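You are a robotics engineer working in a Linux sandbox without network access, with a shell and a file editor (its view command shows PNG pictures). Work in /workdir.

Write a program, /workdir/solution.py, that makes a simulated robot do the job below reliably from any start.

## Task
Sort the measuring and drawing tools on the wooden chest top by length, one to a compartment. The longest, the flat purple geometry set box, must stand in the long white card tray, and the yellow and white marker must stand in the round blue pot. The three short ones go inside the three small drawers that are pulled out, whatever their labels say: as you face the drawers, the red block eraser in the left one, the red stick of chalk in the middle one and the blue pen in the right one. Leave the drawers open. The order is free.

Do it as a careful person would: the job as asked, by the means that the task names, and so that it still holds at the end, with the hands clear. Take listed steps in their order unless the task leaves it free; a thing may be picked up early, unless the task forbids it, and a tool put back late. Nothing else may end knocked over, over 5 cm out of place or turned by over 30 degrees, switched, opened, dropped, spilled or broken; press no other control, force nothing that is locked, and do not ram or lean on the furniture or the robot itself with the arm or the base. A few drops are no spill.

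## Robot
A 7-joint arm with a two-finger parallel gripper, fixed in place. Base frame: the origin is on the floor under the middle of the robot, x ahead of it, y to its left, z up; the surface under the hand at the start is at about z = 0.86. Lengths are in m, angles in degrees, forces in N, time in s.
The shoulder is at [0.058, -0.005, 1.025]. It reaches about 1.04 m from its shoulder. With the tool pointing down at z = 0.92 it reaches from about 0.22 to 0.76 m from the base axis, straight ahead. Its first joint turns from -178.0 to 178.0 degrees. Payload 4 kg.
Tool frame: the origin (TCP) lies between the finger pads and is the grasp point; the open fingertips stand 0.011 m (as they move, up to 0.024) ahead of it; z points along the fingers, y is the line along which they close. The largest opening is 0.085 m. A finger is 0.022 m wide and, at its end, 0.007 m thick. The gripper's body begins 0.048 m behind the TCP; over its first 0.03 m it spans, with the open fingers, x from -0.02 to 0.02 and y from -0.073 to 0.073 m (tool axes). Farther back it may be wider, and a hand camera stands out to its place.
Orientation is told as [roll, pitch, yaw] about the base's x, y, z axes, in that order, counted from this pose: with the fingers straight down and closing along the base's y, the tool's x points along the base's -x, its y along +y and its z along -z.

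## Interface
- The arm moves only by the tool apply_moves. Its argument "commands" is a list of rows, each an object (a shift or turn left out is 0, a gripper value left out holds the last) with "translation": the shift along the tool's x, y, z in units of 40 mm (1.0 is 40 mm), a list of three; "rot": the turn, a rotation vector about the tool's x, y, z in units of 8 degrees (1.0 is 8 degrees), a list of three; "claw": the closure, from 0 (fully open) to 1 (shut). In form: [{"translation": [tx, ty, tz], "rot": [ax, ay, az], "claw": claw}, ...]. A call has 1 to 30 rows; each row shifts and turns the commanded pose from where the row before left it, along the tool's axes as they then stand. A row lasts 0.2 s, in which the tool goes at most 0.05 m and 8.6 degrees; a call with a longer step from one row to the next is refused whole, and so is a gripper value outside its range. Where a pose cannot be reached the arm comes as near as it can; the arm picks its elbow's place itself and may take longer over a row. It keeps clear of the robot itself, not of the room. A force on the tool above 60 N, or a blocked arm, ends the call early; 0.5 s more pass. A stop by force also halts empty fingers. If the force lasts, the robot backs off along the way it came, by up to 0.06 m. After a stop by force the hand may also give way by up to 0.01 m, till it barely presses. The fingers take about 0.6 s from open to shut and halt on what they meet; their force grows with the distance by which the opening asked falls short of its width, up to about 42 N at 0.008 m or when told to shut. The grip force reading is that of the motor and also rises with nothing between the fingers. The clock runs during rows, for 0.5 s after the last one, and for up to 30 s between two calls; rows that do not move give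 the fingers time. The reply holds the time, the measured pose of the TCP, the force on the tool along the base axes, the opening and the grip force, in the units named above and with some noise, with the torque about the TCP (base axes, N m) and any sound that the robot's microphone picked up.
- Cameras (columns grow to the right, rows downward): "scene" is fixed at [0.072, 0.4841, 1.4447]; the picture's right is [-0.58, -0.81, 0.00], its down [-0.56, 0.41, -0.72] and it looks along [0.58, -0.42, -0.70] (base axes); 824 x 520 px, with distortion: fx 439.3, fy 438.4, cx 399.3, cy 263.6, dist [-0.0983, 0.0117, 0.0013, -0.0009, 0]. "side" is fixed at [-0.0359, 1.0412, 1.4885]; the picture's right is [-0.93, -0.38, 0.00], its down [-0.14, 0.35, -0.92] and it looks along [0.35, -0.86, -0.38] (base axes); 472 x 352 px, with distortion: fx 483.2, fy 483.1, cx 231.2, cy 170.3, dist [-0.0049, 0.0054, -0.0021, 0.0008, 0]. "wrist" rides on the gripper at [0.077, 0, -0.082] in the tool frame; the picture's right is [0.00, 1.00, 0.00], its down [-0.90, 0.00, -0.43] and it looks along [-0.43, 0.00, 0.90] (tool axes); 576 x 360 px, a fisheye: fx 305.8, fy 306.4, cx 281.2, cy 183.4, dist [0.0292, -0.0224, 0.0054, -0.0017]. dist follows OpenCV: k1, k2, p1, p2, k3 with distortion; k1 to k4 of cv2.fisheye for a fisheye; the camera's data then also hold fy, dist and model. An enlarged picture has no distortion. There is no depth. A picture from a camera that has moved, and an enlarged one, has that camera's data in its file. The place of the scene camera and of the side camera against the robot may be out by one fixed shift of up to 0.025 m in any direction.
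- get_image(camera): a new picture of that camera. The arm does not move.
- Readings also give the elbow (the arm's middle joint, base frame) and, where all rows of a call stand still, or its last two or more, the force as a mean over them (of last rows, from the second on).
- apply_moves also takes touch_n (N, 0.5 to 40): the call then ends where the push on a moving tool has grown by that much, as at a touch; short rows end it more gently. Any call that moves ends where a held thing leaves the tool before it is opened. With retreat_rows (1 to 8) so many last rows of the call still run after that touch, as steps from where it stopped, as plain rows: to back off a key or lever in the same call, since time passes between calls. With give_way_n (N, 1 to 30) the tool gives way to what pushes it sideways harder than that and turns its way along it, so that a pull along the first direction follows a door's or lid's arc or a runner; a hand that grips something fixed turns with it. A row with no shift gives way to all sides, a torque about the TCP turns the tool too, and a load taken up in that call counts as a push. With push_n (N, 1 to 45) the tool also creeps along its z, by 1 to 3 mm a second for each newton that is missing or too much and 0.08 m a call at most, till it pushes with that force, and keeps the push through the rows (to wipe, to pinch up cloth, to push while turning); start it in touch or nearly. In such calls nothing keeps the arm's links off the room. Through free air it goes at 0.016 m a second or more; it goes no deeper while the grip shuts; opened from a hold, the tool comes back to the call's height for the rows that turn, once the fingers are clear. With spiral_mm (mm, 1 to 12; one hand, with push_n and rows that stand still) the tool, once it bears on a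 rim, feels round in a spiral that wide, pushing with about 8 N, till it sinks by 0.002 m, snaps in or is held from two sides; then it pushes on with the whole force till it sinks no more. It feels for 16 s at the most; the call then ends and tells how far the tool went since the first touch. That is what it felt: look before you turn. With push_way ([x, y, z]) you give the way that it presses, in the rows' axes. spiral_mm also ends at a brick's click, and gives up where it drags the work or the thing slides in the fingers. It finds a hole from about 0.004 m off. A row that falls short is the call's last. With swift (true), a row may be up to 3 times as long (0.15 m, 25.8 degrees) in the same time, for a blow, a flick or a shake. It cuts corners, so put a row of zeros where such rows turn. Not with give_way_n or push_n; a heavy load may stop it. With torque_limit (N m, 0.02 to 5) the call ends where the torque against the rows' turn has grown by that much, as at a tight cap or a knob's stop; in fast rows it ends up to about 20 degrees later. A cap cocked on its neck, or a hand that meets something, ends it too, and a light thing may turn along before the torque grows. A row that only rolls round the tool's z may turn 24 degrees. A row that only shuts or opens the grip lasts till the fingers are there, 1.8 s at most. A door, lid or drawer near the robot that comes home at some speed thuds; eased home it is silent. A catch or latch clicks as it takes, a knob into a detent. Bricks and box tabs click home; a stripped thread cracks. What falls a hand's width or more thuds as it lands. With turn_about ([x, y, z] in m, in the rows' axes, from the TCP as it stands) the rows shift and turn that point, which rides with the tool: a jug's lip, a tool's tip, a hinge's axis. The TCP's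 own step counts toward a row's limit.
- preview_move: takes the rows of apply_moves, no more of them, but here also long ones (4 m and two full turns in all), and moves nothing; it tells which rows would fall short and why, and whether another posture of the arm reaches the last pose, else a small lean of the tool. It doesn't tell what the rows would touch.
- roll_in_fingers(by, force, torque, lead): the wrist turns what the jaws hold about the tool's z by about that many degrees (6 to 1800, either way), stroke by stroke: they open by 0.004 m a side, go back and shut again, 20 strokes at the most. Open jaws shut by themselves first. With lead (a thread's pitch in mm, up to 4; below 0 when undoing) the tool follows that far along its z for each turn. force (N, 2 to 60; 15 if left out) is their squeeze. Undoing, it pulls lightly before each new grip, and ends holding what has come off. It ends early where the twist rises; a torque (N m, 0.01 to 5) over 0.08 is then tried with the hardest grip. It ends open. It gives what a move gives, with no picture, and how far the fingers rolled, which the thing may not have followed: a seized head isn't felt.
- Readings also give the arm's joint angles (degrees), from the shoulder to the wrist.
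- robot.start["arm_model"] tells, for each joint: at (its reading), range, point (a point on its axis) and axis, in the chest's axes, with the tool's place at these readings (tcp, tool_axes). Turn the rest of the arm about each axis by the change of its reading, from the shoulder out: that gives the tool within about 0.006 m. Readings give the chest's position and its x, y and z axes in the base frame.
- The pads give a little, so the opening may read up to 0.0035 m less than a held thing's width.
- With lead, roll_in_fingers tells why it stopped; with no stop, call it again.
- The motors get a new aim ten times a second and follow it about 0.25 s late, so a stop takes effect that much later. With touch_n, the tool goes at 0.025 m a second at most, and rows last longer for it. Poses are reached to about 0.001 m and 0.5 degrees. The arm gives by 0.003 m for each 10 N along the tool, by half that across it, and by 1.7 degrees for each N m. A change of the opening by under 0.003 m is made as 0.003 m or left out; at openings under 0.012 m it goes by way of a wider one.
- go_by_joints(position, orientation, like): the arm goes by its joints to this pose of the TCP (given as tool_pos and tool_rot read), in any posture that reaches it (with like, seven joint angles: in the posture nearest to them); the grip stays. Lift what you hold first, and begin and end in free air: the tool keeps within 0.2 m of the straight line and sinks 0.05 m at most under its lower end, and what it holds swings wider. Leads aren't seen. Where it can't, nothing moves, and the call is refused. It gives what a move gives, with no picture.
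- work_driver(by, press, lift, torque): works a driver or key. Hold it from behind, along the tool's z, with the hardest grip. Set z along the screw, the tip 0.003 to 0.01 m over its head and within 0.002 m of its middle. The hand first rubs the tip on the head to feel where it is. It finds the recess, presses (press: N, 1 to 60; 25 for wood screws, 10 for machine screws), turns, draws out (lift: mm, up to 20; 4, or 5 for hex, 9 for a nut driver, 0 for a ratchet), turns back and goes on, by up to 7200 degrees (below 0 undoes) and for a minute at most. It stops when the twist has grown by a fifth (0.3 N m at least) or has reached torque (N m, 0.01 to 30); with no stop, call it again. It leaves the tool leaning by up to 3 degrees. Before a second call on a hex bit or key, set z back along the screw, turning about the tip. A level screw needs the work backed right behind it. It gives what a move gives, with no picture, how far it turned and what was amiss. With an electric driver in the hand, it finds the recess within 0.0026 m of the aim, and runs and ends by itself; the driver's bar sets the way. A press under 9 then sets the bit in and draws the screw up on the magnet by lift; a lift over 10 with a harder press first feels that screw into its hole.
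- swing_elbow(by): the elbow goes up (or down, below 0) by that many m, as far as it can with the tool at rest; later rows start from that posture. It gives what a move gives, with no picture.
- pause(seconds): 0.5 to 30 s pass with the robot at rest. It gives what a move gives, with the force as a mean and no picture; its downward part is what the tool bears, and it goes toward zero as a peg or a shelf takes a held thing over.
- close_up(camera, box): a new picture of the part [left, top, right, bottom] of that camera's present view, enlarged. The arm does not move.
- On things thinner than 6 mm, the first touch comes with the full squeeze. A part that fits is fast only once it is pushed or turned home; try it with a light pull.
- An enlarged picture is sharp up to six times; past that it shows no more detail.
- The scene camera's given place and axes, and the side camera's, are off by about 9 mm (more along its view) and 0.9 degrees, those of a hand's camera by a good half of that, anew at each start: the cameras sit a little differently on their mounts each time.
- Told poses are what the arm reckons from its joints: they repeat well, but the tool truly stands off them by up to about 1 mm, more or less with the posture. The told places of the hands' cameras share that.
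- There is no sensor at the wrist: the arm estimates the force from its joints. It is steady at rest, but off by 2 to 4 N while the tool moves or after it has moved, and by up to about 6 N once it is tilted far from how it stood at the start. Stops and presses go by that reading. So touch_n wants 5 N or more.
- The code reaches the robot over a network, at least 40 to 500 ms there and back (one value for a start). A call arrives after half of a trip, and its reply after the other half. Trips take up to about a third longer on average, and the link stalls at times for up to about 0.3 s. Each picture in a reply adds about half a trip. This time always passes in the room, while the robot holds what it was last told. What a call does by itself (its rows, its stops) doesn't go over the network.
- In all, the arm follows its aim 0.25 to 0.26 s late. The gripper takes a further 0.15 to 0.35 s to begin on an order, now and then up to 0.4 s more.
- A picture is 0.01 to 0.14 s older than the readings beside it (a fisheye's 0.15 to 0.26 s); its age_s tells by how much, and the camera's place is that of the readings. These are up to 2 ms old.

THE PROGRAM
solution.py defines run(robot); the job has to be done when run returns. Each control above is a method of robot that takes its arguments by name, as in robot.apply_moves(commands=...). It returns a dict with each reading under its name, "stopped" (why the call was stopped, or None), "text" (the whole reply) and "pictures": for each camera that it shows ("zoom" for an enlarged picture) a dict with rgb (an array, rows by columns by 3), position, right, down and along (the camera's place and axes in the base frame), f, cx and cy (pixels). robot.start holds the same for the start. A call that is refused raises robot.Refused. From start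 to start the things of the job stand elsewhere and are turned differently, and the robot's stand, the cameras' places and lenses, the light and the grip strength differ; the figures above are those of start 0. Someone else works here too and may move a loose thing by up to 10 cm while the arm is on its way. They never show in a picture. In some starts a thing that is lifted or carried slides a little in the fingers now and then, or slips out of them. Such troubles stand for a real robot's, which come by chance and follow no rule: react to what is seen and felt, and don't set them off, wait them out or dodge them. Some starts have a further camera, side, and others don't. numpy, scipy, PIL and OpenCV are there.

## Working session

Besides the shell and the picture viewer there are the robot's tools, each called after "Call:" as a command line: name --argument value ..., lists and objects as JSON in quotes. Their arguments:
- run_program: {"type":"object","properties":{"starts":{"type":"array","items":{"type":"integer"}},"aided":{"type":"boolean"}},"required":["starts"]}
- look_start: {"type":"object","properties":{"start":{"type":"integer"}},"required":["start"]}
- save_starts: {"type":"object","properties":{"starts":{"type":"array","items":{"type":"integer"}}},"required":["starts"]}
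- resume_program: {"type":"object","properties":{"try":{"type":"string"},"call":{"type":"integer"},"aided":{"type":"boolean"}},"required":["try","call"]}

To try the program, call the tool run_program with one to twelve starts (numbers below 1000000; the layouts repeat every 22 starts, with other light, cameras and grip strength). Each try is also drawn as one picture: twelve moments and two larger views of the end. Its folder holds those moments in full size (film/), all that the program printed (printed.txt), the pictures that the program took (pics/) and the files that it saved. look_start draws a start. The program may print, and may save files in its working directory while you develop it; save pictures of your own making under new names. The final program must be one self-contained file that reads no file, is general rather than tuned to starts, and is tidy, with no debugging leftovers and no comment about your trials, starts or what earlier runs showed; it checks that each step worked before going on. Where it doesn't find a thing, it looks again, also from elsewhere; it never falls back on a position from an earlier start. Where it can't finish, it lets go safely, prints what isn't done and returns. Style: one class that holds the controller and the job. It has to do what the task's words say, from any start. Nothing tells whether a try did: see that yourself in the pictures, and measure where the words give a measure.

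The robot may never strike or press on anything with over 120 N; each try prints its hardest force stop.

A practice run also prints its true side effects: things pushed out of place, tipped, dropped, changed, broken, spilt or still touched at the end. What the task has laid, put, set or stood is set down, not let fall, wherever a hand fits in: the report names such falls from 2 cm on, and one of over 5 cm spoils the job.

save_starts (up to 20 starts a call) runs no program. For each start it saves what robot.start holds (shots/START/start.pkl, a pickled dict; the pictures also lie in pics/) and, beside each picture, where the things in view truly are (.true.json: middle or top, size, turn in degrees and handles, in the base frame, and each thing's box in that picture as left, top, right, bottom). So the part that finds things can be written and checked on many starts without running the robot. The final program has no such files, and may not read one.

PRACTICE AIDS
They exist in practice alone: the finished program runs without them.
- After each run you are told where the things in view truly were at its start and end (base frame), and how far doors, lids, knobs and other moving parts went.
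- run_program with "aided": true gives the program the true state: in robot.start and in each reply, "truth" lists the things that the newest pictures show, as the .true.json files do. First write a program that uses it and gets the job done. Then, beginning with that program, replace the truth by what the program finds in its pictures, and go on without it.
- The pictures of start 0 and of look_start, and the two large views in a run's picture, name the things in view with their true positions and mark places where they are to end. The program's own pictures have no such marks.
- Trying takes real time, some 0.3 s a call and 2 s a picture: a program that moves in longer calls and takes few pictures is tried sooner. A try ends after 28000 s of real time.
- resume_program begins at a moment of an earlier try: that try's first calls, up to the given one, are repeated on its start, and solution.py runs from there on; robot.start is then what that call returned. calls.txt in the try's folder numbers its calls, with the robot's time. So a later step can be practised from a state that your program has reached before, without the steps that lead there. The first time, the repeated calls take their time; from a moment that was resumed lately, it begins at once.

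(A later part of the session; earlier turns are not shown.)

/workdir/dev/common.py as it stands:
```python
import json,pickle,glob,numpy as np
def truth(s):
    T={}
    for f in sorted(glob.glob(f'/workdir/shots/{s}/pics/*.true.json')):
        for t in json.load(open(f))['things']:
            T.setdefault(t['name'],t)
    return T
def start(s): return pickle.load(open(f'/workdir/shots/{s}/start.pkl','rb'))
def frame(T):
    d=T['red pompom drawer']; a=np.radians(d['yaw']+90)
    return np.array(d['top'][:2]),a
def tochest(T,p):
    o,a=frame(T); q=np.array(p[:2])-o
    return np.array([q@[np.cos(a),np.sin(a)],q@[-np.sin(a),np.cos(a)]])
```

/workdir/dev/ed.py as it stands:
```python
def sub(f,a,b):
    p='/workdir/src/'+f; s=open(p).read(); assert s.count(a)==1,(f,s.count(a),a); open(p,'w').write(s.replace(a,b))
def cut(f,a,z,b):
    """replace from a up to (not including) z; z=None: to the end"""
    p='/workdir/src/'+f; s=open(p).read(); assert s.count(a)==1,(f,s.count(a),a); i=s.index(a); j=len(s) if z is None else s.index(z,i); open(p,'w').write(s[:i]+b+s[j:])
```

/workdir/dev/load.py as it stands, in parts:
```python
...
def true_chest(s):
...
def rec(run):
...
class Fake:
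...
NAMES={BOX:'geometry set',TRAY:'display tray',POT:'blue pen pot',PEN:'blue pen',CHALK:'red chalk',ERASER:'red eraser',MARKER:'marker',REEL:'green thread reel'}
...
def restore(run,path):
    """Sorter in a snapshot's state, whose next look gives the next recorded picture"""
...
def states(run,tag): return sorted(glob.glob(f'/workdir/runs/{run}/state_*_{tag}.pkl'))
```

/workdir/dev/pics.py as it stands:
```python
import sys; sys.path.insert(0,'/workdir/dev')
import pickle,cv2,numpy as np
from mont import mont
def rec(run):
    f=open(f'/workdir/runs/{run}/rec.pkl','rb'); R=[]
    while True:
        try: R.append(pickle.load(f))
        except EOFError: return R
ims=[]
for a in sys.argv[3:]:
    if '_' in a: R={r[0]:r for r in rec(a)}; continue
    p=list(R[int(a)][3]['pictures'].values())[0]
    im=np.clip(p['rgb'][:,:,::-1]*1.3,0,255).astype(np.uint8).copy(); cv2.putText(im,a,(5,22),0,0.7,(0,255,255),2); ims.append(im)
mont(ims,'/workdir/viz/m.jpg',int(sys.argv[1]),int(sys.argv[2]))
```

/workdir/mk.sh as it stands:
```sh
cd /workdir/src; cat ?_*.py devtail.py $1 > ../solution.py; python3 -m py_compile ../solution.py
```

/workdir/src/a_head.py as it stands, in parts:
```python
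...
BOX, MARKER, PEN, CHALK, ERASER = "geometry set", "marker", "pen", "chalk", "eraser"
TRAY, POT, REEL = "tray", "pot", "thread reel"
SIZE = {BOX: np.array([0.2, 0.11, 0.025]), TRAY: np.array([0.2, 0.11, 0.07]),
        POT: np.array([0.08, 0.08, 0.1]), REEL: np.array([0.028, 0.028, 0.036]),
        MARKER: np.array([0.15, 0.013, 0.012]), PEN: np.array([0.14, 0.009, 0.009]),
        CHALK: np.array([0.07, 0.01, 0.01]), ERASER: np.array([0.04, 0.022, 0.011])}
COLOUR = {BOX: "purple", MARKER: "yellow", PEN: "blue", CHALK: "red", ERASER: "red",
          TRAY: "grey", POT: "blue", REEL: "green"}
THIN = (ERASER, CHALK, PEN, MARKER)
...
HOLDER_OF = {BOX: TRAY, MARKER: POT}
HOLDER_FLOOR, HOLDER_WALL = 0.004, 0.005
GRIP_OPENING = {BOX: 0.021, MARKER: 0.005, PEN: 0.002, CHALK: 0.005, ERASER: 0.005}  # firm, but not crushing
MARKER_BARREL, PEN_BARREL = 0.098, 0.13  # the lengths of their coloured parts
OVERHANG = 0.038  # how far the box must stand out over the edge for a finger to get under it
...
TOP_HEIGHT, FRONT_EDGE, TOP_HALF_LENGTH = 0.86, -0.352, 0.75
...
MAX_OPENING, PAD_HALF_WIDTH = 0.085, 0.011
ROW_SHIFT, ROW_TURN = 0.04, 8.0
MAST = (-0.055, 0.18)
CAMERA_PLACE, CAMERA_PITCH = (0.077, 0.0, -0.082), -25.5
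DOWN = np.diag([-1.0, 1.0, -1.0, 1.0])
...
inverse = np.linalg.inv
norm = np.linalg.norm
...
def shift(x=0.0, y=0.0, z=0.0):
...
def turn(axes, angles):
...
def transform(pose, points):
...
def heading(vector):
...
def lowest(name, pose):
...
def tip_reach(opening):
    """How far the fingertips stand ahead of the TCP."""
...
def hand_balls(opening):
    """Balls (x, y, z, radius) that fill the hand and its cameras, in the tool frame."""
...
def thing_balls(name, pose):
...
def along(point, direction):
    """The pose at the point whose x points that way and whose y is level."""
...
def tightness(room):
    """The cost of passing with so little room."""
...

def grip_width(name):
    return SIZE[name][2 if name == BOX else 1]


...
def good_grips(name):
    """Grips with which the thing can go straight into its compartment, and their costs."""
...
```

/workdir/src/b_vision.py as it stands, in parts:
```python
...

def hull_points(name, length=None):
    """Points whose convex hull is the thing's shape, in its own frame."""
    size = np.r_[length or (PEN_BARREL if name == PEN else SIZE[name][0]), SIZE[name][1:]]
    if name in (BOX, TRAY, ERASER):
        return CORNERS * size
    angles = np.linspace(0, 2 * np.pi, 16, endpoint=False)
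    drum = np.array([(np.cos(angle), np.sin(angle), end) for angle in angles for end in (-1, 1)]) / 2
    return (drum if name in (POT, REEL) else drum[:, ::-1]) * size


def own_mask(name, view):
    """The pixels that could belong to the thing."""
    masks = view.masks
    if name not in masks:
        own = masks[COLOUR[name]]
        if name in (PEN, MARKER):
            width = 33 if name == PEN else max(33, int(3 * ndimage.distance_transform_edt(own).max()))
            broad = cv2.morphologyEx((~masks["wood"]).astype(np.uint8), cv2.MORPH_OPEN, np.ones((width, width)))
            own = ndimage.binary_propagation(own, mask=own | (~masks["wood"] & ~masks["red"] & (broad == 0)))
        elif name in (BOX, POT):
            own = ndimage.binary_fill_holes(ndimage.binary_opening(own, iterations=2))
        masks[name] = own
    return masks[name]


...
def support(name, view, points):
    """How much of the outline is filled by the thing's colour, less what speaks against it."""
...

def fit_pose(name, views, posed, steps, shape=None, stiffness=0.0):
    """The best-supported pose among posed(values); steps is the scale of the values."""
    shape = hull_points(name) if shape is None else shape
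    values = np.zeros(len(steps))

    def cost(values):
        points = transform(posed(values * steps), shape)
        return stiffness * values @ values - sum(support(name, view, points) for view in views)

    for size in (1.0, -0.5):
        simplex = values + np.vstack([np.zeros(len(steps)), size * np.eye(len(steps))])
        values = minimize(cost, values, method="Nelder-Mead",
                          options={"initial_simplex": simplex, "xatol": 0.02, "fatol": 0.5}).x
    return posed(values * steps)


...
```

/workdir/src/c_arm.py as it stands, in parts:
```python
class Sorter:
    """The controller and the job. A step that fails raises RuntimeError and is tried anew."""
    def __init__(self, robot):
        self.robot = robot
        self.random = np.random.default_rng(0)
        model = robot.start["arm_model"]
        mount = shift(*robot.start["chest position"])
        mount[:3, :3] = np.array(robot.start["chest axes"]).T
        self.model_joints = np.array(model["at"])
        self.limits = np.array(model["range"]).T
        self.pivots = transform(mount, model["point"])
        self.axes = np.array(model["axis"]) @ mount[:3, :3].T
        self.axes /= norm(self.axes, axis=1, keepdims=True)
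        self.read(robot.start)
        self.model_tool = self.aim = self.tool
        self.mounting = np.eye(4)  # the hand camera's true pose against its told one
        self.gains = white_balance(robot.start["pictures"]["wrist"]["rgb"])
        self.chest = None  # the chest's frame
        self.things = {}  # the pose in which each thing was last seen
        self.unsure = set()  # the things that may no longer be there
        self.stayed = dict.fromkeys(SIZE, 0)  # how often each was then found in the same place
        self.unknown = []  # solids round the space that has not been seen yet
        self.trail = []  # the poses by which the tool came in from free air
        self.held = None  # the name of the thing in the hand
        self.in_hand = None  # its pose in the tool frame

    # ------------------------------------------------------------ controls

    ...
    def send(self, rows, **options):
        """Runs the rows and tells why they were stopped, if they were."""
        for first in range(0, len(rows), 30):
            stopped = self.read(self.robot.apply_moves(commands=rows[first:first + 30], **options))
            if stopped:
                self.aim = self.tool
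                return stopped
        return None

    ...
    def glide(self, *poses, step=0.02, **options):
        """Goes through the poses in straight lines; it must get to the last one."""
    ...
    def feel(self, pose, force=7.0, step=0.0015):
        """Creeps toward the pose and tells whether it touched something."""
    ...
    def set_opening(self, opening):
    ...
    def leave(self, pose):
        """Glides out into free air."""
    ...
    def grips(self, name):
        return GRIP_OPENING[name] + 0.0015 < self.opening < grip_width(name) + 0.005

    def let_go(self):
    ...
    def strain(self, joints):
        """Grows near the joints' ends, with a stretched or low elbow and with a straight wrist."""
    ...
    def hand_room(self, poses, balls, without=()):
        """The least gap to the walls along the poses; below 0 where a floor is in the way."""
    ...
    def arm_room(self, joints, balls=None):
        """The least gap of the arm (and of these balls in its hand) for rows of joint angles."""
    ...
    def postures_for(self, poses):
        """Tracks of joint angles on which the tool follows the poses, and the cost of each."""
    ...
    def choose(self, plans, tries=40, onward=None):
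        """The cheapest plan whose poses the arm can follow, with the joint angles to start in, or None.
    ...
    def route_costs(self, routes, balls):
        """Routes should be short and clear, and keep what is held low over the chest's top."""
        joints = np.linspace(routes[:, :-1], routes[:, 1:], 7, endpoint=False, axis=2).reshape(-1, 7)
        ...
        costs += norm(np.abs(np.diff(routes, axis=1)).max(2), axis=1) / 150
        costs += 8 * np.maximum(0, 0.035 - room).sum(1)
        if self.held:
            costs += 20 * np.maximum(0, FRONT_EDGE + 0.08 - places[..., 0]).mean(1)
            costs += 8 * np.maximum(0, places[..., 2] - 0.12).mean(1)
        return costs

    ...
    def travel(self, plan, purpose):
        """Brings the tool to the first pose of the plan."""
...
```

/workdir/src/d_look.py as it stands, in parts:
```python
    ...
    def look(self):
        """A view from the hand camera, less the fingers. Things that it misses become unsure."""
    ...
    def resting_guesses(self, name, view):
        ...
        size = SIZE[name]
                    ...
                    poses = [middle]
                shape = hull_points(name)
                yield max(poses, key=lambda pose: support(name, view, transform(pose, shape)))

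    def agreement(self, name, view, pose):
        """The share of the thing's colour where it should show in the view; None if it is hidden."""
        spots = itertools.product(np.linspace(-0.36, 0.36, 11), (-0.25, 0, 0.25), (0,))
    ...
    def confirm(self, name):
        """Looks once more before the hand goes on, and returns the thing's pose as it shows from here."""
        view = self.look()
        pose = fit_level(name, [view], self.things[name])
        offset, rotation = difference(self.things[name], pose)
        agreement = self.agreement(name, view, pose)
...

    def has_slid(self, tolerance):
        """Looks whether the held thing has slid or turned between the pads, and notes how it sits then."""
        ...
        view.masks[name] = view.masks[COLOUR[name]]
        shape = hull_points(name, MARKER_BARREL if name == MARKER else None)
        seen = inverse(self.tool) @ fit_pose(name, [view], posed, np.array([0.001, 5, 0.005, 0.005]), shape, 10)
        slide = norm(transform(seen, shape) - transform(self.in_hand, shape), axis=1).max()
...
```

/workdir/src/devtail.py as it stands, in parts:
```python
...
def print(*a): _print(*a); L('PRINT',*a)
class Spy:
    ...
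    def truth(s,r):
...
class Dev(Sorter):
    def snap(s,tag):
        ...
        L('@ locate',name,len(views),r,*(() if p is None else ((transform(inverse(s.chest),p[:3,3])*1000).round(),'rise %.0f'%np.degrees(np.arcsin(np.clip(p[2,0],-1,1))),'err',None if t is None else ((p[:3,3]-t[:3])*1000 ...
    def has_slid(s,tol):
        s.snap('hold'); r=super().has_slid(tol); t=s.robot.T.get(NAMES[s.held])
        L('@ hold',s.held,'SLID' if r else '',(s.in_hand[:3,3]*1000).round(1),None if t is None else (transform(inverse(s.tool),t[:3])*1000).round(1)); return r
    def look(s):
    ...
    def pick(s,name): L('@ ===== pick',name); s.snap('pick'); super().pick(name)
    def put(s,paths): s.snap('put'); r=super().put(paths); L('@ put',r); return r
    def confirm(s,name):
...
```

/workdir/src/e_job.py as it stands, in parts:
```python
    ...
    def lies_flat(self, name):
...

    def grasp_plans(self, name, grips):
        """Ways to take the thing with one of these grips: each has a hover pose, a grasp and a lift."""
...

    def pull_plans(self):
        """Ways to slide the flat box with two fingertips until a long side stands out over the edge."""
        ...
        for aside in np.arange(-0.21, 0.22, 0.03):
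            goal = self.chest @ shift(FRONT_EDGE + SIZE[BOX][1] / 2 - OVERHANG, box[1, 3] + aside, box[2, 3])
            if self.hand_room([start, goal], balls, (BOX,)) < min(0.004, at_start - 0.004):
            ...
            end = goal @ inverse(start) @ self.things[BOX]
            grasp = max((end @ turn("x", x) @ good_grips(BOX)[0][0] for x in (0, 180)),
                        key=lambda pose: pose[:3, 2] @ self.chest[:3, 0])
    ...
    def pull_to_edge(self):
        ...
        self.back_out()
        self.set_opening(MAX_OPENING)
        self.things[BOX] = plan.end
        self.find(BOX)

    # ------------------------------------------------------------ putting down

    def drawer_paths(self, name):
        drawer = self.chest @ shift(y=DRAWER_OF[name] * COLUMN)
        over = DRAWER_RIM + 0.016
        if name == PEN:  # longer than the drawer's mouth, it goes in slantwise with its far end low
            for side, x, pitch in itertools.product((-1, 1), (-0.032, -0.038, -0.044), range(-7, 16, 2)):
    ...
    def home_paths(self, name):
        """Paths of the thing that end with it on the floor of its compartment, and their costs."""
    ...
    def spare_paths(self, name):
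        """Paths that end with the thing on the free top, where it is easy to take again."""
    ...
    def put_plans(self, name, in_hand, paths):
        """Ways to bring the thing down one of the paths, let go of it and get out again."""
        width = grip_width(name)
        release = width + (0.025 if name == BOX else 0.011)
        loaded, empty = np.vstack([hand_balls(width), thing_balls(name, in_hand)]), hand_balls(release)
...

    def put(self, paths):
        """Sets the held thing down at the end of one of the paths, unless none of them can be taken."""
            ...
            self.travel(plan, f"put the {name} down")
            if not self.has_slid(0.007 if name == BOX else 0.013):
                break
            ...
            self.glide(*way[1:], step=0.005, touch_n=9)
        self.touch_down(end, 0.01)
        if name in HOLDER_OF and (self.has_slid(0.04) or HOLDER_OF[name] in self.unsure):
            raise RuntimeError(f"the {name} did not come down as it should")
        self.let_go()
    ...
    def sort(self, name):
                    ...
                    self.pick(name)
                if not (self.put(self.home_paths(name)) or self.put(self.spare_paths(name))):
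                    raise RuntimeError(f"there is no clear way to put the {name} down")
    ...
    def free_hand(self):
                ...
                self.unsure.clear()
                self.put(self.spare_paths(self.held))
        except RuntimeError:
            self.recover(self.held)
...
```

```bash
cd /workdir; python3 dev/pics.py 2 600 014_start16 34 37; cat > /tmp/b.py <<'EOF'
import sys; sys.path.insert(0,'/workdir/dev')
from load import *
for s in range(22):
    S=Sorter(Fake(start(s))); S.chest=true_chest(s); T=truth(s); C=inverse(S.chest)
    for n,k in NAMES.items():
        if k in T: S.things[n]=shift(*T[k]['centre'])@turn('z',T[k]['yaw']+(0 if n==TRAY else 90)); S.things[n][2,3]=0.86+SIZE[n][2]/2
    o=[]
    for n in THIN:
        if n not in S.things: continue
        P=list(S.grasp_plans(n,good_grips(n))); c=min([p.cost for p in P]+[99]); p=C@S.things[n]
        if c>1: o.append('%s c%.1f x%.0f y%.0f a%.0f'%(n,c,p[0,3]*1000,p[1,3]*1000,heading(p[:3,0])%180))
    print(s,o)
EOF
python3 /tmp/b.py
```

```text
0 []
1 []
2 ['eraser c2.6 x-170 y8 a62']
3 []
4 ['eraser c99.0 x-167 y49 a123']
5 []
6 []
7 []
8 []
9 []
10 []
11 []
12 []
13 []
14 ['chalk c99.0 x-162 y-123 a97']
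15 ['marker c1.2 x-87 y327 a67']
16 ['eraser c99.0 x-164 y69 a83']
17 ['chalk c1.8 x-179 y-47 a95']
18 []
19 []
20 ['chalk c1.0 x-171 y-107 a115']
21 ['eraser c4.8 x-162 y35 a113']
```

View /workdir/viz/m.jpg

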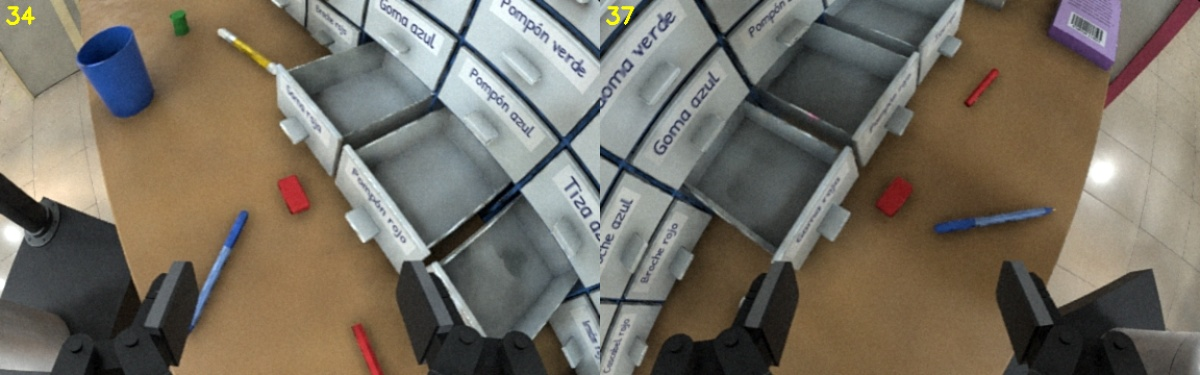

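```bash
cd /workdir/dev; python3 - <<'EOF'
from ed import *
cut('a_head.py','GRIP_OPENING =','OVERHANG','''SQUEEZE = {BOX: 0.004, MARKER: 0.008, PEN: 0.007, CHALK: 0.005, ERASER: 0.017}  # firm, but not crushing
PEN_BODY = 0.13  # its length less the point
BARREL, BARREL_OFFSET = 0.08, 0.015  # the marker's yellow part: its length, and how far it is off the middle
''')
cut('a_head.py','def grip_width(',None,'''def grip_width(name, in_hand):
    return np.abs(in_hand[1, :3]) @ SIZE[name]


def pinch(name, offset, tilt, cost, skew=0):
    """A grip on a thin thing, with the fingertips just over its underside.

    A grip holds the tool's pose in the thing's frame, the gap that the thing needs between
    the fingers, and its pose in the tool frame once they have shut. Skewed pads turn the
    thing into line as they shut; at a right angle they take it by its ends.
    """
    length, width, height = SIZE[name]
    lean, twist = np.radians([abs(tilt), abs(skew)])
    depth = (height / 2 - 0.001 - PAD_HALF_WIDTH * np.sin(lean)) / np.cos(lean)
    tool = turn("y", -tilt) @ DOWN @ shift(z=depth - tip_reach(length if skew == 90 else width))
    if skew == 90:
        pose = turn("z", skew) @ shift(offset) @ tool
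        return SimpleNamespace(pose=pose, gap=length, in_hand=inverse(pose), cost=cost)
    return SimpleNamespace(pose=shift(offset) @ turn("z", skew) @ tool, in_hand=inverse(shift(offset) @ tool),
                           gap=(width + 2 * PAD_HALF_WIDTH * np.sin(twist)) / np.cos(twist), cost=cost)


def edge_grip(x, y, angle, cost):
    """A grip on the box, with the pads on its two faces at (x, y)."""
    pose = shift(x, y) @ turn("ZX", (-angle, 90)) @ shift(z=-0.01)
    return SimpleNamespace(pose=pose, gap=SIZE[BOX][2], in_hand=inverse(pose), cost=cost)


def good_grips(name):
    """Grips with which the thing can go straight into its compartment, the best one first."""
    if name == BOX:
        return [edge_grip(0.04, 0.037, angle, angle / 20) for angle in (0, 12, 25)]
    offsets, tilts = {ERASER: ((0,), (12, 4, 20, 30)),
                      CHALK: ((0, -0.012), (12, 4, 20, 30)),
                      PEN: ((-0.01, -0.02, -0.03, 0), (32, 26, 20, 15)),
                      MARKER: ((-0.04, -0.05), (30, 40, 20, 10, 0))}[name]
    return [pinch(name, offset, tilt, 20 * abs(offset - offsets[0]) + abs(tilt - tilts[0]) / 15)
            for offset in offsets for tilt in tilts]


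def other_grips(name):
    """Grips for a thing that is hard to get at; it may have to be laid aside and taken anew."""
    if name == BOX:
        sides = [(x, 0.037, angle) for x in (0.02, 0.05, 0.08) for angle in (-20, 0, 20, 40)]
        ends = [(0.082, y, angle) for y in (0, 0.035) for angle in (60, 90, 120)]
        return [edge_grip(*spot, 2 + 10 * spot[0]) for spot in sides + ends]
    length = SIZE[name][0]
    grips = [pinch(name, part * length, tilt, 2 + 3 * abs(part) + abs(tilt - 15) / 30 + abs(skew) / 60, skew)
             for part in np.linspace(-0.39, 0.39, 7) for tilt in (-30, -15, 0, 15, 30, 45, 60)
             for skew in ((0,) if name == ERASER or tilt > 30 else (0, -30, 30, -50, 50))]
    if length < MAX_OPENING:
        grips += [pinch(name, offset, tilt, 2 + 100 * abs(offset) + abs(tilt) / 40, 90)
                  for offset in (0, -0.005, 0.005) for tilt in range(-45, 46, 15)]
    return grips
''')
sub('b_vision.py','PEN_BARREL','PEN_BODY')
sub('c_arm.py','''        return GRIP_OPENING[name] + 0.0015 < self.opening < grip_width(name) + 0.005
''','''        return 0.0015 - SQUEEZE[name] < self.opening - grip_width(name, self.in_hand) < 0.005
''')
sub('c_arm.py','''        self.in_hand = None  # its pose in the tool frame
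''','''        self.in_hand = None  # its pose in the tool frame
        self.bumped = False  # whether it has touched something since it was taken
''')
sub('c_arm.py','''                self.aim = self.tool
                return stopped
''','''                self.aim, self.bumped = self.tool, True
                return stopped
''')
sub('b_vision.py','''            width = 33 if name == PEN else max(33, int(3 * ndimage.distance_transform_edt(own).max()))
''','''            width = int(0.025 * view.focal / np.clip(view.pose[2, 3] - TOP_HEIGHT, 0.1, 0.23))
''')
sub('d_look.py','''        shape = hull_points(name, MARKER_BARREL if name == MARKER else None)
''','''        shape = hull_points(name)
        if name == MARKER:
            shape = max((hull_points(name, BARREL) + (side * BARREL_OFFSET, 0, 0) for side in (-1, 1)),
                        key=lambda barrel: support(name, view, transform(self.tool @ self.in_hand, barrel)))
''')
cut('e_job.py','    def grasp_plans(','    def pull_plans(','''    def sides_of(self, name):
        """The frames in which a grip on the thing can be placed, and their costs."""
        pose = self.things[name]
        if name == BOX:
            return [(pose @ turn("xz", (x, z)), z / 60) for x in (0, 180) for z in (0, 180)]
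        level = along(pose[:3, 3], pose[:3, 1 if name == ERASER and abs(pose[2, 0]) > 0.9 else 0])
        level[2, 3] += lowest(name, pose) - lowest(name, level)
        rolls = (0, -90, 90, 180) if name != ERASER and abs(level[2, 0]) > 0.4 else (0,)
        return [(level @ turn("zx", (z, roll)), abs(roll) / 180) for z in (0, 180) for roll in rolls]

    def grasp_plans(self, name, grips):
        """Ways to take the thing with one of these grips: each has a hover pose, a grasp and a lift."""
        body = thing_balls(name, np.eye(4))
        for (side, side_cost), grip in itertools.product(self.sides_of(name), grips):
            grasp, in_hand = side @ grip.pose, grip.in_hand
            if name != BOX and not self.lies_flat(name):
                deeper = shift(z=np.clip(transform(grasp, (0, 0, 0.035))[2] - TOP_HEIGHT, 0, 0.007))
                grasp, in_hand = grasp @ deeper, inverse(deeper) @ in_hand
            hover, lifted = grasp @ shift(z=-0.08), shift(z=0.06 if name == BOX else 0.09) @ grasp
            deepest = grasp @ shift(z=0.005 if name == BOX else 0)
            room = min(self.hand_room([grasp, lifted], hand_balls(grip_width(name, in_hand)), (name,)),
                       self.hand_room([hover], hand_balls(MAX_OPENING)))
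            if room < 0.001 or (self.hand_room([side, grasp @ in_hand], body, (name,))
                                < min(0.002, self.hand_room([side], body, (name,)) - 0.002)):
                continue
            for opening in np.unique(np.minimum(grip.gap + np.array([0.012, 0.022, 0.034]), MAX_OPENING))[::-1]:
                least = min(room, self.hand_room([hover, deepest], hand_balls(opening), (name,)))
                if least > 0.001:
                    cost = side_cost + grip.cost + tightness(least) + tightness((opening - grip.gap) / 2)
                    yield SimpleNamespace(poses=[hover, grasp, lifted], in_hand=in_hand, opening=opening, cost=cost)
                if least >= min(room, 0.015):
                    break

    def best_grasp(self, name, grips):
        """The best way to take the thing, with an eye on the way to its compartment."""
        plans = list(self.grasp_plans(name, grips))
        if not plans:
            return None
        puts = sorted(self.put_plans(name, good_grips(name)[0].in_hand, self.home_paths(name)),
                      key=lambda plan: plan.cost + self.random.random())[:16]
        onward = [(track[0], plan.cost + cost) for plan in puts
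                  for track, cost in zip(*self.postures_for(plan.poses)) if cost < np.inf]
        return self.choose(plans, 24, [np.array(column) for column in zip(*onward)])

    def touch_down(self, pose, leeway):
        """Goes down to a surface that is expected at the pose, and stops on it. A held thing may give way."""
        self.glide(shift(z=leeway) @ pose, step=0.005, touch_n=9)
        if not self.feel(shift(z=-0.014) @ pose) and not self.held:
            raise RuntimeError("no surface was felt")

    def pick(self, name):
        plan = self.best_grasp(name, good_grips(name))
        if plan is None and name == BOX and self.lies_flat(BOX):
            self.pull_to_edge()
            plan = self.best_grasp(name, good_grips(name))
        if plan is None or name in THIN and plan.cost > 2:
            plan = self.best_grasp(name, good_grips(name) + other_grips(name))
        self.travel(plan, f"take the {name}")
        self.set_opening(plan.opening)
        seen, (_, grasp, lifted), width = self.confirm(name), plan.poses, grip_width(name, plan.in_hand)
        if name in THIN and self.lies_flat(name):
            growth = tip_reach(width) - tip_reach(plan.opening) + 0.001
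            self.touch_down(shift(z=-growth) @ seen @ inverse(self.things[name]) @ grasp, 0.005)
            self.glide(shift(z=growth) @ self.aim)
            self.things[name] = seen
        else:
            self.glide(grasp, step=0.005, touch_n=9)
        self.confirm(name)
        self.set_opening(width - SQUEEZE[name])
        self.in_hand, self.bumped = plan.in_hand, False
        if not self.grips(name):
            self.set_opening(plan.opening)
            raise RuntimeError(f"the fingers missed the {name}")
        self.held = name
        self.leave(lifted @ inverse(grasp) @ self.aim)

''')
sub('e_job.py','good_grips(BOX)[0][0]','good_grips(BOX)[0].pose')
sub('e_job.py','''        width = grip_width(name)
        release''','''        width = grip_width(name, in_hand)
        release''')
sub('e_job.py','''    def put(self, paths):''','''    def put(self, paths, leeway):''')
sub('e_job.py','''0.007 if name == BOX else 0.013''','''0.007 if name == BOX else 0.018''')
sub('e_job.py','''        self.touch_down(end, 0.01)
''','''        self.touch_down(end, leeway)
''')
sub('e_job.py','''        self.set_opening(MAX_OPENING)
        return True
''','''        self.set_opening(MAX_OPENING)
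        return True

    def put_home(self):
        """A thin thing that was bumped may have turned between the pads, and has to be taken anew."""
        return not (self.bumped and self.held in THIN) and self.put(self.home_paths(self.held), 0.016)

    def lay_aside(self):
        return self.put(self.spare_paths(self.held), 0.05)
''')
sub('e_job.py','''(self.put(self.home_paths(name)) or self.put(self.spare_paths(name)))''','''(self.put_home() or self.lay_aside())''')
sub('e_job.py','''                self.put(self.spare_paths(self.held))
        except''','''                self.lay_aside()
        except''')
sub('devtail.py',"def put(s,paths): s.snap('put'); r=super().put(paths)","def put(s,paths,l): s.snap('put'); r=super().put(paths,l)")
EOF
sh /workdir/mk.sh; cd /workdir; python3 /tmp/c.py 014_start{9,10,15,16}; cat > /tmp/b.py <<'EOF'
import sys; sys.path.insert(0,'/workdir/dev')
from load import *
import time
for s,n in ((2,ERASER),(4,ERASER),(14,CHALK),(16,ERASER),(21,ERASER)):
    S=Sorter(Fake(start(s))); S.chest=true_chest(s); T=truth(s); C=inverse(S.chest)
    for m,k in NAMES.items():
        if k in T: S.things[m]=shift(*T[k]['centre'])@turn('z',T[k]['yaw']+(0 if m==TRAY else 90)); S.things[m][2,3]=0.86+SIZE[m][2]/2
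    t=time.time(); p=S.best_grasp(n,good_grips(n)+other_grips(n)); g=inverse(S.things[n])@p.poses[1]
    print(s,n,'%.1f s cost %.1f'%(time.time()-t,p.cost),p.opening,g[:3,3],g[:3,1],g[:3,2])
for run in ('014_start0','014_start2','014_start9','014_start10','014_start15','014_start16'):
    o=[]
    for f in states(run,'hold'):
        S=restore(run,f); a=S.in_hand; S.has_slid(0); sh=hull_points(S.held); t=S.T[NAMES[S.held]]
        o.append('%s %.0f(%.0f>%.0f)'%(S.held[:3],1000*norm(transform(a,sh)-transform(S.in_hand,sh),axis=1).max(),1000*norm((S.tool@a)[:3,3]-t['centre']),1000*norm((S.tool@S.in_hand)[:3,3]-t['centre'])))
    print(run,' '.join(o))
EOF
python3 /tmp/b.py
```

```text
014_start9 203 (array([ 0.0011, -0.0004,  0.    ]), array([ 0.    ,  0.    , -0.0999])) 1.0 set()
014_start10 140 (array([-0.0025,  0.0007,  0.    ]), array([0.    , 0.    , 0.0977])) 1.0 set()
014_start15 146 (array([0.0022, 0.0002, 0.    ]), array([ 0.    ,  0.    , -0.1135])) 1.0 set()
014_start16 157 (array([-0.0018, -0.0004,  0.    ]), array([0.    , 0.    , 0.2383])) 1.0 set()
2 eraser 3.0 s cost 2.5 0.07400000000000001 [ 0.     -0.0053  0.0199] [-1.  0.  0.] [ 0.      0.2588 -0.9659]
4 eraser 2.8 s cost 4.0 0.062 [0.     0.0167 0.0203] [-1.  0.  0.] [-0.    -0.5   -0.866]
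14 chalk 4.7 s cost 2.8 0.085 [0.     0.     0.0122] [-1.  0.  0.] [ 0.  0. -1.]
16 eraser 2.4 s cost 2.5 0.07400000000000001 [ 0.     -0.0053  0.0199] [-1.  0.  0.] [ 0.      0.2588 -0.9659]
21 eraser 2.5 s cost 4.2 0.062 [-0.     -0.0103  0.0199] [ 1. -0.  0.] [ 0.      0.2588 -0.9659]
014_start0 era 2(0>2) cha 2(1>2) pen 3(4>3) mar 4(3>7) mar 7(3>5) geo 3(1>2) geo 2(1>0)
014_start2 era 2(1>1) cha 0(1>1) pen 4(2>5) mar 6(2>8) mar 21(2>10) geo 13(8>1) geo 1(2>2) geo 1(2>3)
014_start9 era 2(1>1) cha 1(2>3) pen 12(2>5) pen 4(4>7) mar 5(5>9) mar 15(4>9) geo 3(4>2) geo 3(4>1)
014_start10 era 3(3>2) cha 1(0>1) pen 7(7>10) mar 4(2>4) mar 10(12>11) mar 18(24>36) mar 13(28>38) mar 35(28>48) geo 4(3>3) geo 3(3>2)
014_start15 era 3(3>4) cha 2(3>4) pen 8(2>4) mar 14(2>10) mar 13(3>9) geo 16(9>2) geo 1(3>3) geo 1(3>3)
014_start16 cha 1(2>2) pen 3(4>5) mar 5(3>8) mar 26(3>11) geo 11(7>3) geo 1(4>3) geo 1(4>4)
```

```bash
cd /workdir/dev; python3 - <<'EOF'
from ed import *
cut('a_head.py','BARREL, BARREL_OFFSET','OVERHANG','')
sub('b_vision.py','def hull_points(name, length=None):','def hull_points(name):')
sub('b_vision.py','''np.r_[length or (PEN_BODY if name == PEN else SIZE[name][0]), SIZE[name][1:]]''','''np.r_[PEN_BODY, SIZE[name][1:]] if name == PEN else SIZE[name]''')
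cut('d_look.py','    def has_slid(',None,'''    def box_slide(self, view):
        """Notes how the box now sits between the pads, and tells how far it has slid there."""
        pads, shape, before = shift(z=0.018), hull_points(BOX), self.in_hand

        def posed(values):
            slid = shift(*values[:3]) @ pads @ turn("y", values[3]) @ inverse(pads)
            return self.tool @ slid @ before

        view.masks[BOX] = view.masks[COLOUR[BOX]]
        self.in_hand = inverse(self.tool) @ fit_pose(BOX, [view], posed, np.array([0.005, 0.001, 0.005, 5]), 10)
        return norm(transform(self.in_hand, shape) - transform(before, shape), axis=1).max()
''')
sub('b_vision.py','''def fit_pose(name, views, posed, steps, shape=None, stiffness=0.0):''','''def fit_pose(name, views, posed, steps, stiffness=0.0):''')
sub('b_vision.py','''    shape = hull_points(name) if shape is None else shape
    values = np.zeros(len(steps))
''','''    shape, values = hull_points(name), np.zeros(len(steps))
''')
sub('e_job.py','''            if not self.has_slid(0.007 if name == BOX else 0.018):
''','''            view = self.look()
            if name != BOX or self.box_slide(view) < 0.007:
''')
sub('e_job.py','''        if name in HOLDER_OF and (self.has_slid(0.04) or HOLDER_OF[name] in self.unsure):
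''','''        if name == BOX and (self.box_slide(self.look()) > 0.03 or TRAY in self.unsure):
''')
sub('devtail.py',"def has_slid(s,tol):\n        s.snap('hold'); r=super().has_slid(tol)","def box_slide(s,v):\n        r=super().box_slide(v)")
sub('devtail.py',"'SLID' if r else ''","'%.0f'%(r*1000)")
EOF
sh /workdir/mk.sh; cd /workdir; grep -B12 -A2 "PRINT.*no clear route" runs/014_start15/log.txt | grep -v " T " | cut -c1-140; grep -B6 "PRINT Skipping a look: the\b\|PRINT Skipping a look: there is no clear route" runs/014_start16/log.txt | cut -c1-140; grep -h "REFUSED" runs/014*/log.txt | cut -c1-150 | sed 's/# [0-9]*//' | sort | uniq -c
```

```text
# 207 ap t514  [-254.4  255.4  152.1] w84.8 0.0 F [1 3 1]   
@ put True
# 208 go t518  [-338.3  250.3  252.4] w84.8 0.0 F [1 2 0] [ 30 -16 -16 123 -50  58  81] dl2  
# 210 get_image
# 211 go t530  [-391.5 -101.9  733.8] w84.8 0.1 F [1 0 2] [-18 -35  14 109  75 -60 -27] dl68  
# 212 go t538  [-885.   336.1  603.7] w84.8 0.0 F [1 1 1] [ 87 -57 -66 101  67  41  70] dl87  
# 213 go t546  [-698.3  364.2  331.7] w84.8 0.1 F [1 0 1] [  25 -104  -34   90  158  -86    9] dl1  
# 214 go t551  [-438.9  461.   253.8] w84.8 0.0 F [0 0 1] [ -18  -70  -83   58  170 -103  103] dl3  
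# 216 get_image
@ locate marker 2 True [-296.  349.   89.] rise -83 err [-4.3  2.9 10.6] sorted
@ ===== pick geometry set
@ travel slide the geometry set to the edge cost 0.5
PRINT Trying again: there is no clear route for the arm.
# 217 ap t560 cpu6 [-439.1  461.   253.8] w84.8 0.1 F [0 0 1]   
# 218 go t570 cpu5 [-758.6   69.1  972.5] w84.8 0.0 F [3 1 2] [ 45 -56   2  69 150 -19  70] dl2  
      T marker [0.085, 0.378, 0.938] -167.0 100 z [0.863, 1.012] inhand [-32.9   3.5  41.7]
# 286 ap t767  [-259.2  256.5  169.8] w24.4 0.0 F [-1 -3 -2]   
# 287 ap t769  [-259.5  256.7  170. ] w84.8 0.0 F [-1 -2 -1]   
@ put True
# 288 go t772  [-341.9  247.8  251.5] w84.8 0.1 F [ 2 -2  0] [ 10 -25 -12 127 -50  78  96] dl2  
# 290 get_image
PRINT Skipping a look: there is no clear route for the arm.
--
# 291 go t786 cpu9 [-550.6    1.   607.3] w84.8 0.1 F [ 2 -2  3] [  3 -36  26  56 -20 114  82] dl30  
# 292 go_by_joints REFUSED it found no way there; nothing moved
# 293 go_by_joints REFUSED it found no way there; nothing moved
# 294 go_by_joints REFUSED it found no way there; nothing moved
# 295 go t788  [-538.3   36.4  624.1] w84.8 0.2 F [2 0 3] [  8 -38  14  52 -13 113  75] dl1  
# 296 go_by_joints REFUSED it found no way there; nothing moved
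PRINT Skipping a look: the arm was stopped (it found no way there; nothing moved).
      6  go_by_joints REFUSED it found no way there; nothing moved
```

```bash
cd /workdir; cat > dev/gos.py <<'EOF'
import sys; sys.path.insert(0,'/workdir/dev')
from load import *
tot=0; big=0
for run in sys.argv[1:]:
    run=os.path.basename(run); R=rec(run); S=Sorter(Fake(R[0][3])); S.chest=true_chest(int(run.split('start')[1].split('_')[0])); J=np.array(R[0][3]['joint angles']); lo=[]
    for n,name,kw,r in R:
        if name=='go_by_joints':
            tot+=1; like=np.array(kw['like']); got=np.array(r.get('joint angles',J)); big+=np.abs(like-J)[:6].max()>100; lo.append(like)
            if 'refused' in r or np.abs(got-like).max()>12:
                print(run,n,'REF' if 'refused' in r else '',J.round().astype(int),like.round().astype(int),'' if 'refused' in r else got.round().astype(int),'room %.3f'%S.arm_room(like[None])[0],'tcp',np.round(kw['position'],2))
        if 'joint angles' in r: J=np.array(r['joint angles'])
print(tot,big)
EOF
python3 dev/gos.py runs/014_* runs/013_*; python3 -c "
import sys; sys.path.insert(0,'/workdir/dev')
from load import *
print(start(0)['arm_model']['range'])"
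```

```text
014_start0 12  [ 45  -6  -6 113  29  36 -54] [ 63   2   1  99  32  60 -53] [ 51   2 -12  99  33  61 -54] room 0.051 tcp [0.38 0.31 1.13]
014_start10 399 REF [-91   7 -20 125 -74  38  61] [-60  -3 -14 121 -72  -8  47]  room 0.049 tcp [ 0.4  -0.4   1.17]
014_start10 727  [-13  -6 -17 128 -70  46 102] [  15   -1  -22  127 -106    8  112] [   2   -1  -35  127 -108    8  114] room 0.076 tcp [0.43 0.34 1.09]
014_start15 10  [ 96  -8  34 132 -59 -19  55] [  75    1   14  125 -119   21  129] [  88    1   27  125 -118   21  127] room 0.050 tcp [0.23 0.51 1.13]
014_start15 211  [ 30 -16 -16 123 -50  58  81] [ 50 -48  16 109  56   1  22] [-18 -35  14 109  75 -60 -27] room 0.120 tcp [0.33 0.07 1.59]
014_start15 212  [-18 -35  14 109  75 -60 -27] [ 49 -91 -13 102 111 -46   0] [ 87 -57 -66 101  67  41  70] room 0.137 tcp [-0.33  0.03  1.46]
014_start16 291  [ 10 -25 -12 127 -50  78  96] [ 30 -41   6  55   9 111  56] [  3 -36  26  56 -20 114  82] room 0.090 tcp [ 0.14 -0.04  1.47]
014_start16 292 REF [  3 -36  26  56 -20 114  82] [ 40 -51 -68  26  39 109  32]  room 0.110 tcp [-0.24  0.01  1.56]
014_start16 293 REF [  3 -36  26  56 -20 114  82] [ 21 -44 -21  41   9 111  57]  room 0.079 tcp [0.01 0.07 1.54]
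014_start16 294 REF [  3 -36  26  56 -20 114  82] [ 12 -40   3  48  -6 112  69]  room 0.065 tcp [0.1  0.02 1.5 ]
014_start16 296 REF [  8 -38  14  52 -13 113  75] [ 12 -40   3  48  -6 112  69]  room 0.065 tcp [0.1  0.02 1.5 ]
014_start9 289 REF [-46  28 -18  95 -69  42  46] [-18  23  -5  98 -79   0   6]  room 0.115 tcp [ 0.74 -0.16  1.09]
013_start5 82  [ -9  33 -67  98  44  76  65] [-13  37 -81 104  45  63 144] [ -9  33 -69 101  45  71  81] room 0.132 tcp [0.4  0.28 0.98]
1146 71
[[-175.0, 175.0], [-126.0, 126.0], [-175.0, 175.0], [2.0, 145.0], [-175.0, 175.0], [-117.0, 117.0], [-175.0, 175.0]]
```

```bash
cd /workdir; python3 - <<'EOF'
import sys; sys.path.insert(0,'/workdir/dev')
from load import *
J=[]
for run in glob.glob('runs/01[34]_*'):
    J+=[r['joint angles'] for n,name,kw,r in rec(os.path.basename(run)) if name=='apply_moves' and 'touch_n' in kw]
J=np.array(J); print(J.min(0),J.max(0))
J=np.array([start(s)['joint angles'] for s in range(40)]); print(J.min(0),J.max(0))
EOF
cd dev; python3 - <<'EOF'
from ed import *
sub('c_arm.py','''        self.limits = np.array(model["range"]).T
''','''        self.limits = np.clip(np.array(model["range"]).T, *ELBOW_UP)
''')
sub('a_head.py','''MAST = (-0.055, 0.18)
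''','''ELBOW_UP = ((-175, -45, -140, 0, -175, -175, -175), (175, 110, 140, 175, 175, 175, 175))  # the joints' ranges in use
MAST = (-0.055, 0.18)  # where the post of the scene camera stands
''')
sub('c_arm.py','''        if stopped:
            raise RuntimeError(f"the arm was stopped ({stopped})")
''','''        if stopped or np.abs(goal - self.joints).max() > 25:
            raise RuntimeError(f"the arm did not get there ({stopped or 'it took another posture'})")
''')
sub('c_arm.py','''        costs += 8 * np.maximum(0, 0.035 - room).sum(1)
''','''        costs += 8 * np.maximum(0, 0.035 - room).sum(1)
        costs += 0.1 * self.strain(routes[:, 1:-1].reshape(-1, 7)).reshape(len(routes), -1).sum(1)
''')
EOF
sh /workdir/mk.sh
```

```text
[-113.5  -52.2  -87.8   50.6 -149.9  -90.4 -153. ] [146.4  77.3 119.5 134.3 116.8  88.7 155.2]
[-127.5  -29.1  -99.1   57.8  -28.1   92.8 -169.5] [118.7  22.3  75.1  88.4  28.2 115.5 153.3]
```

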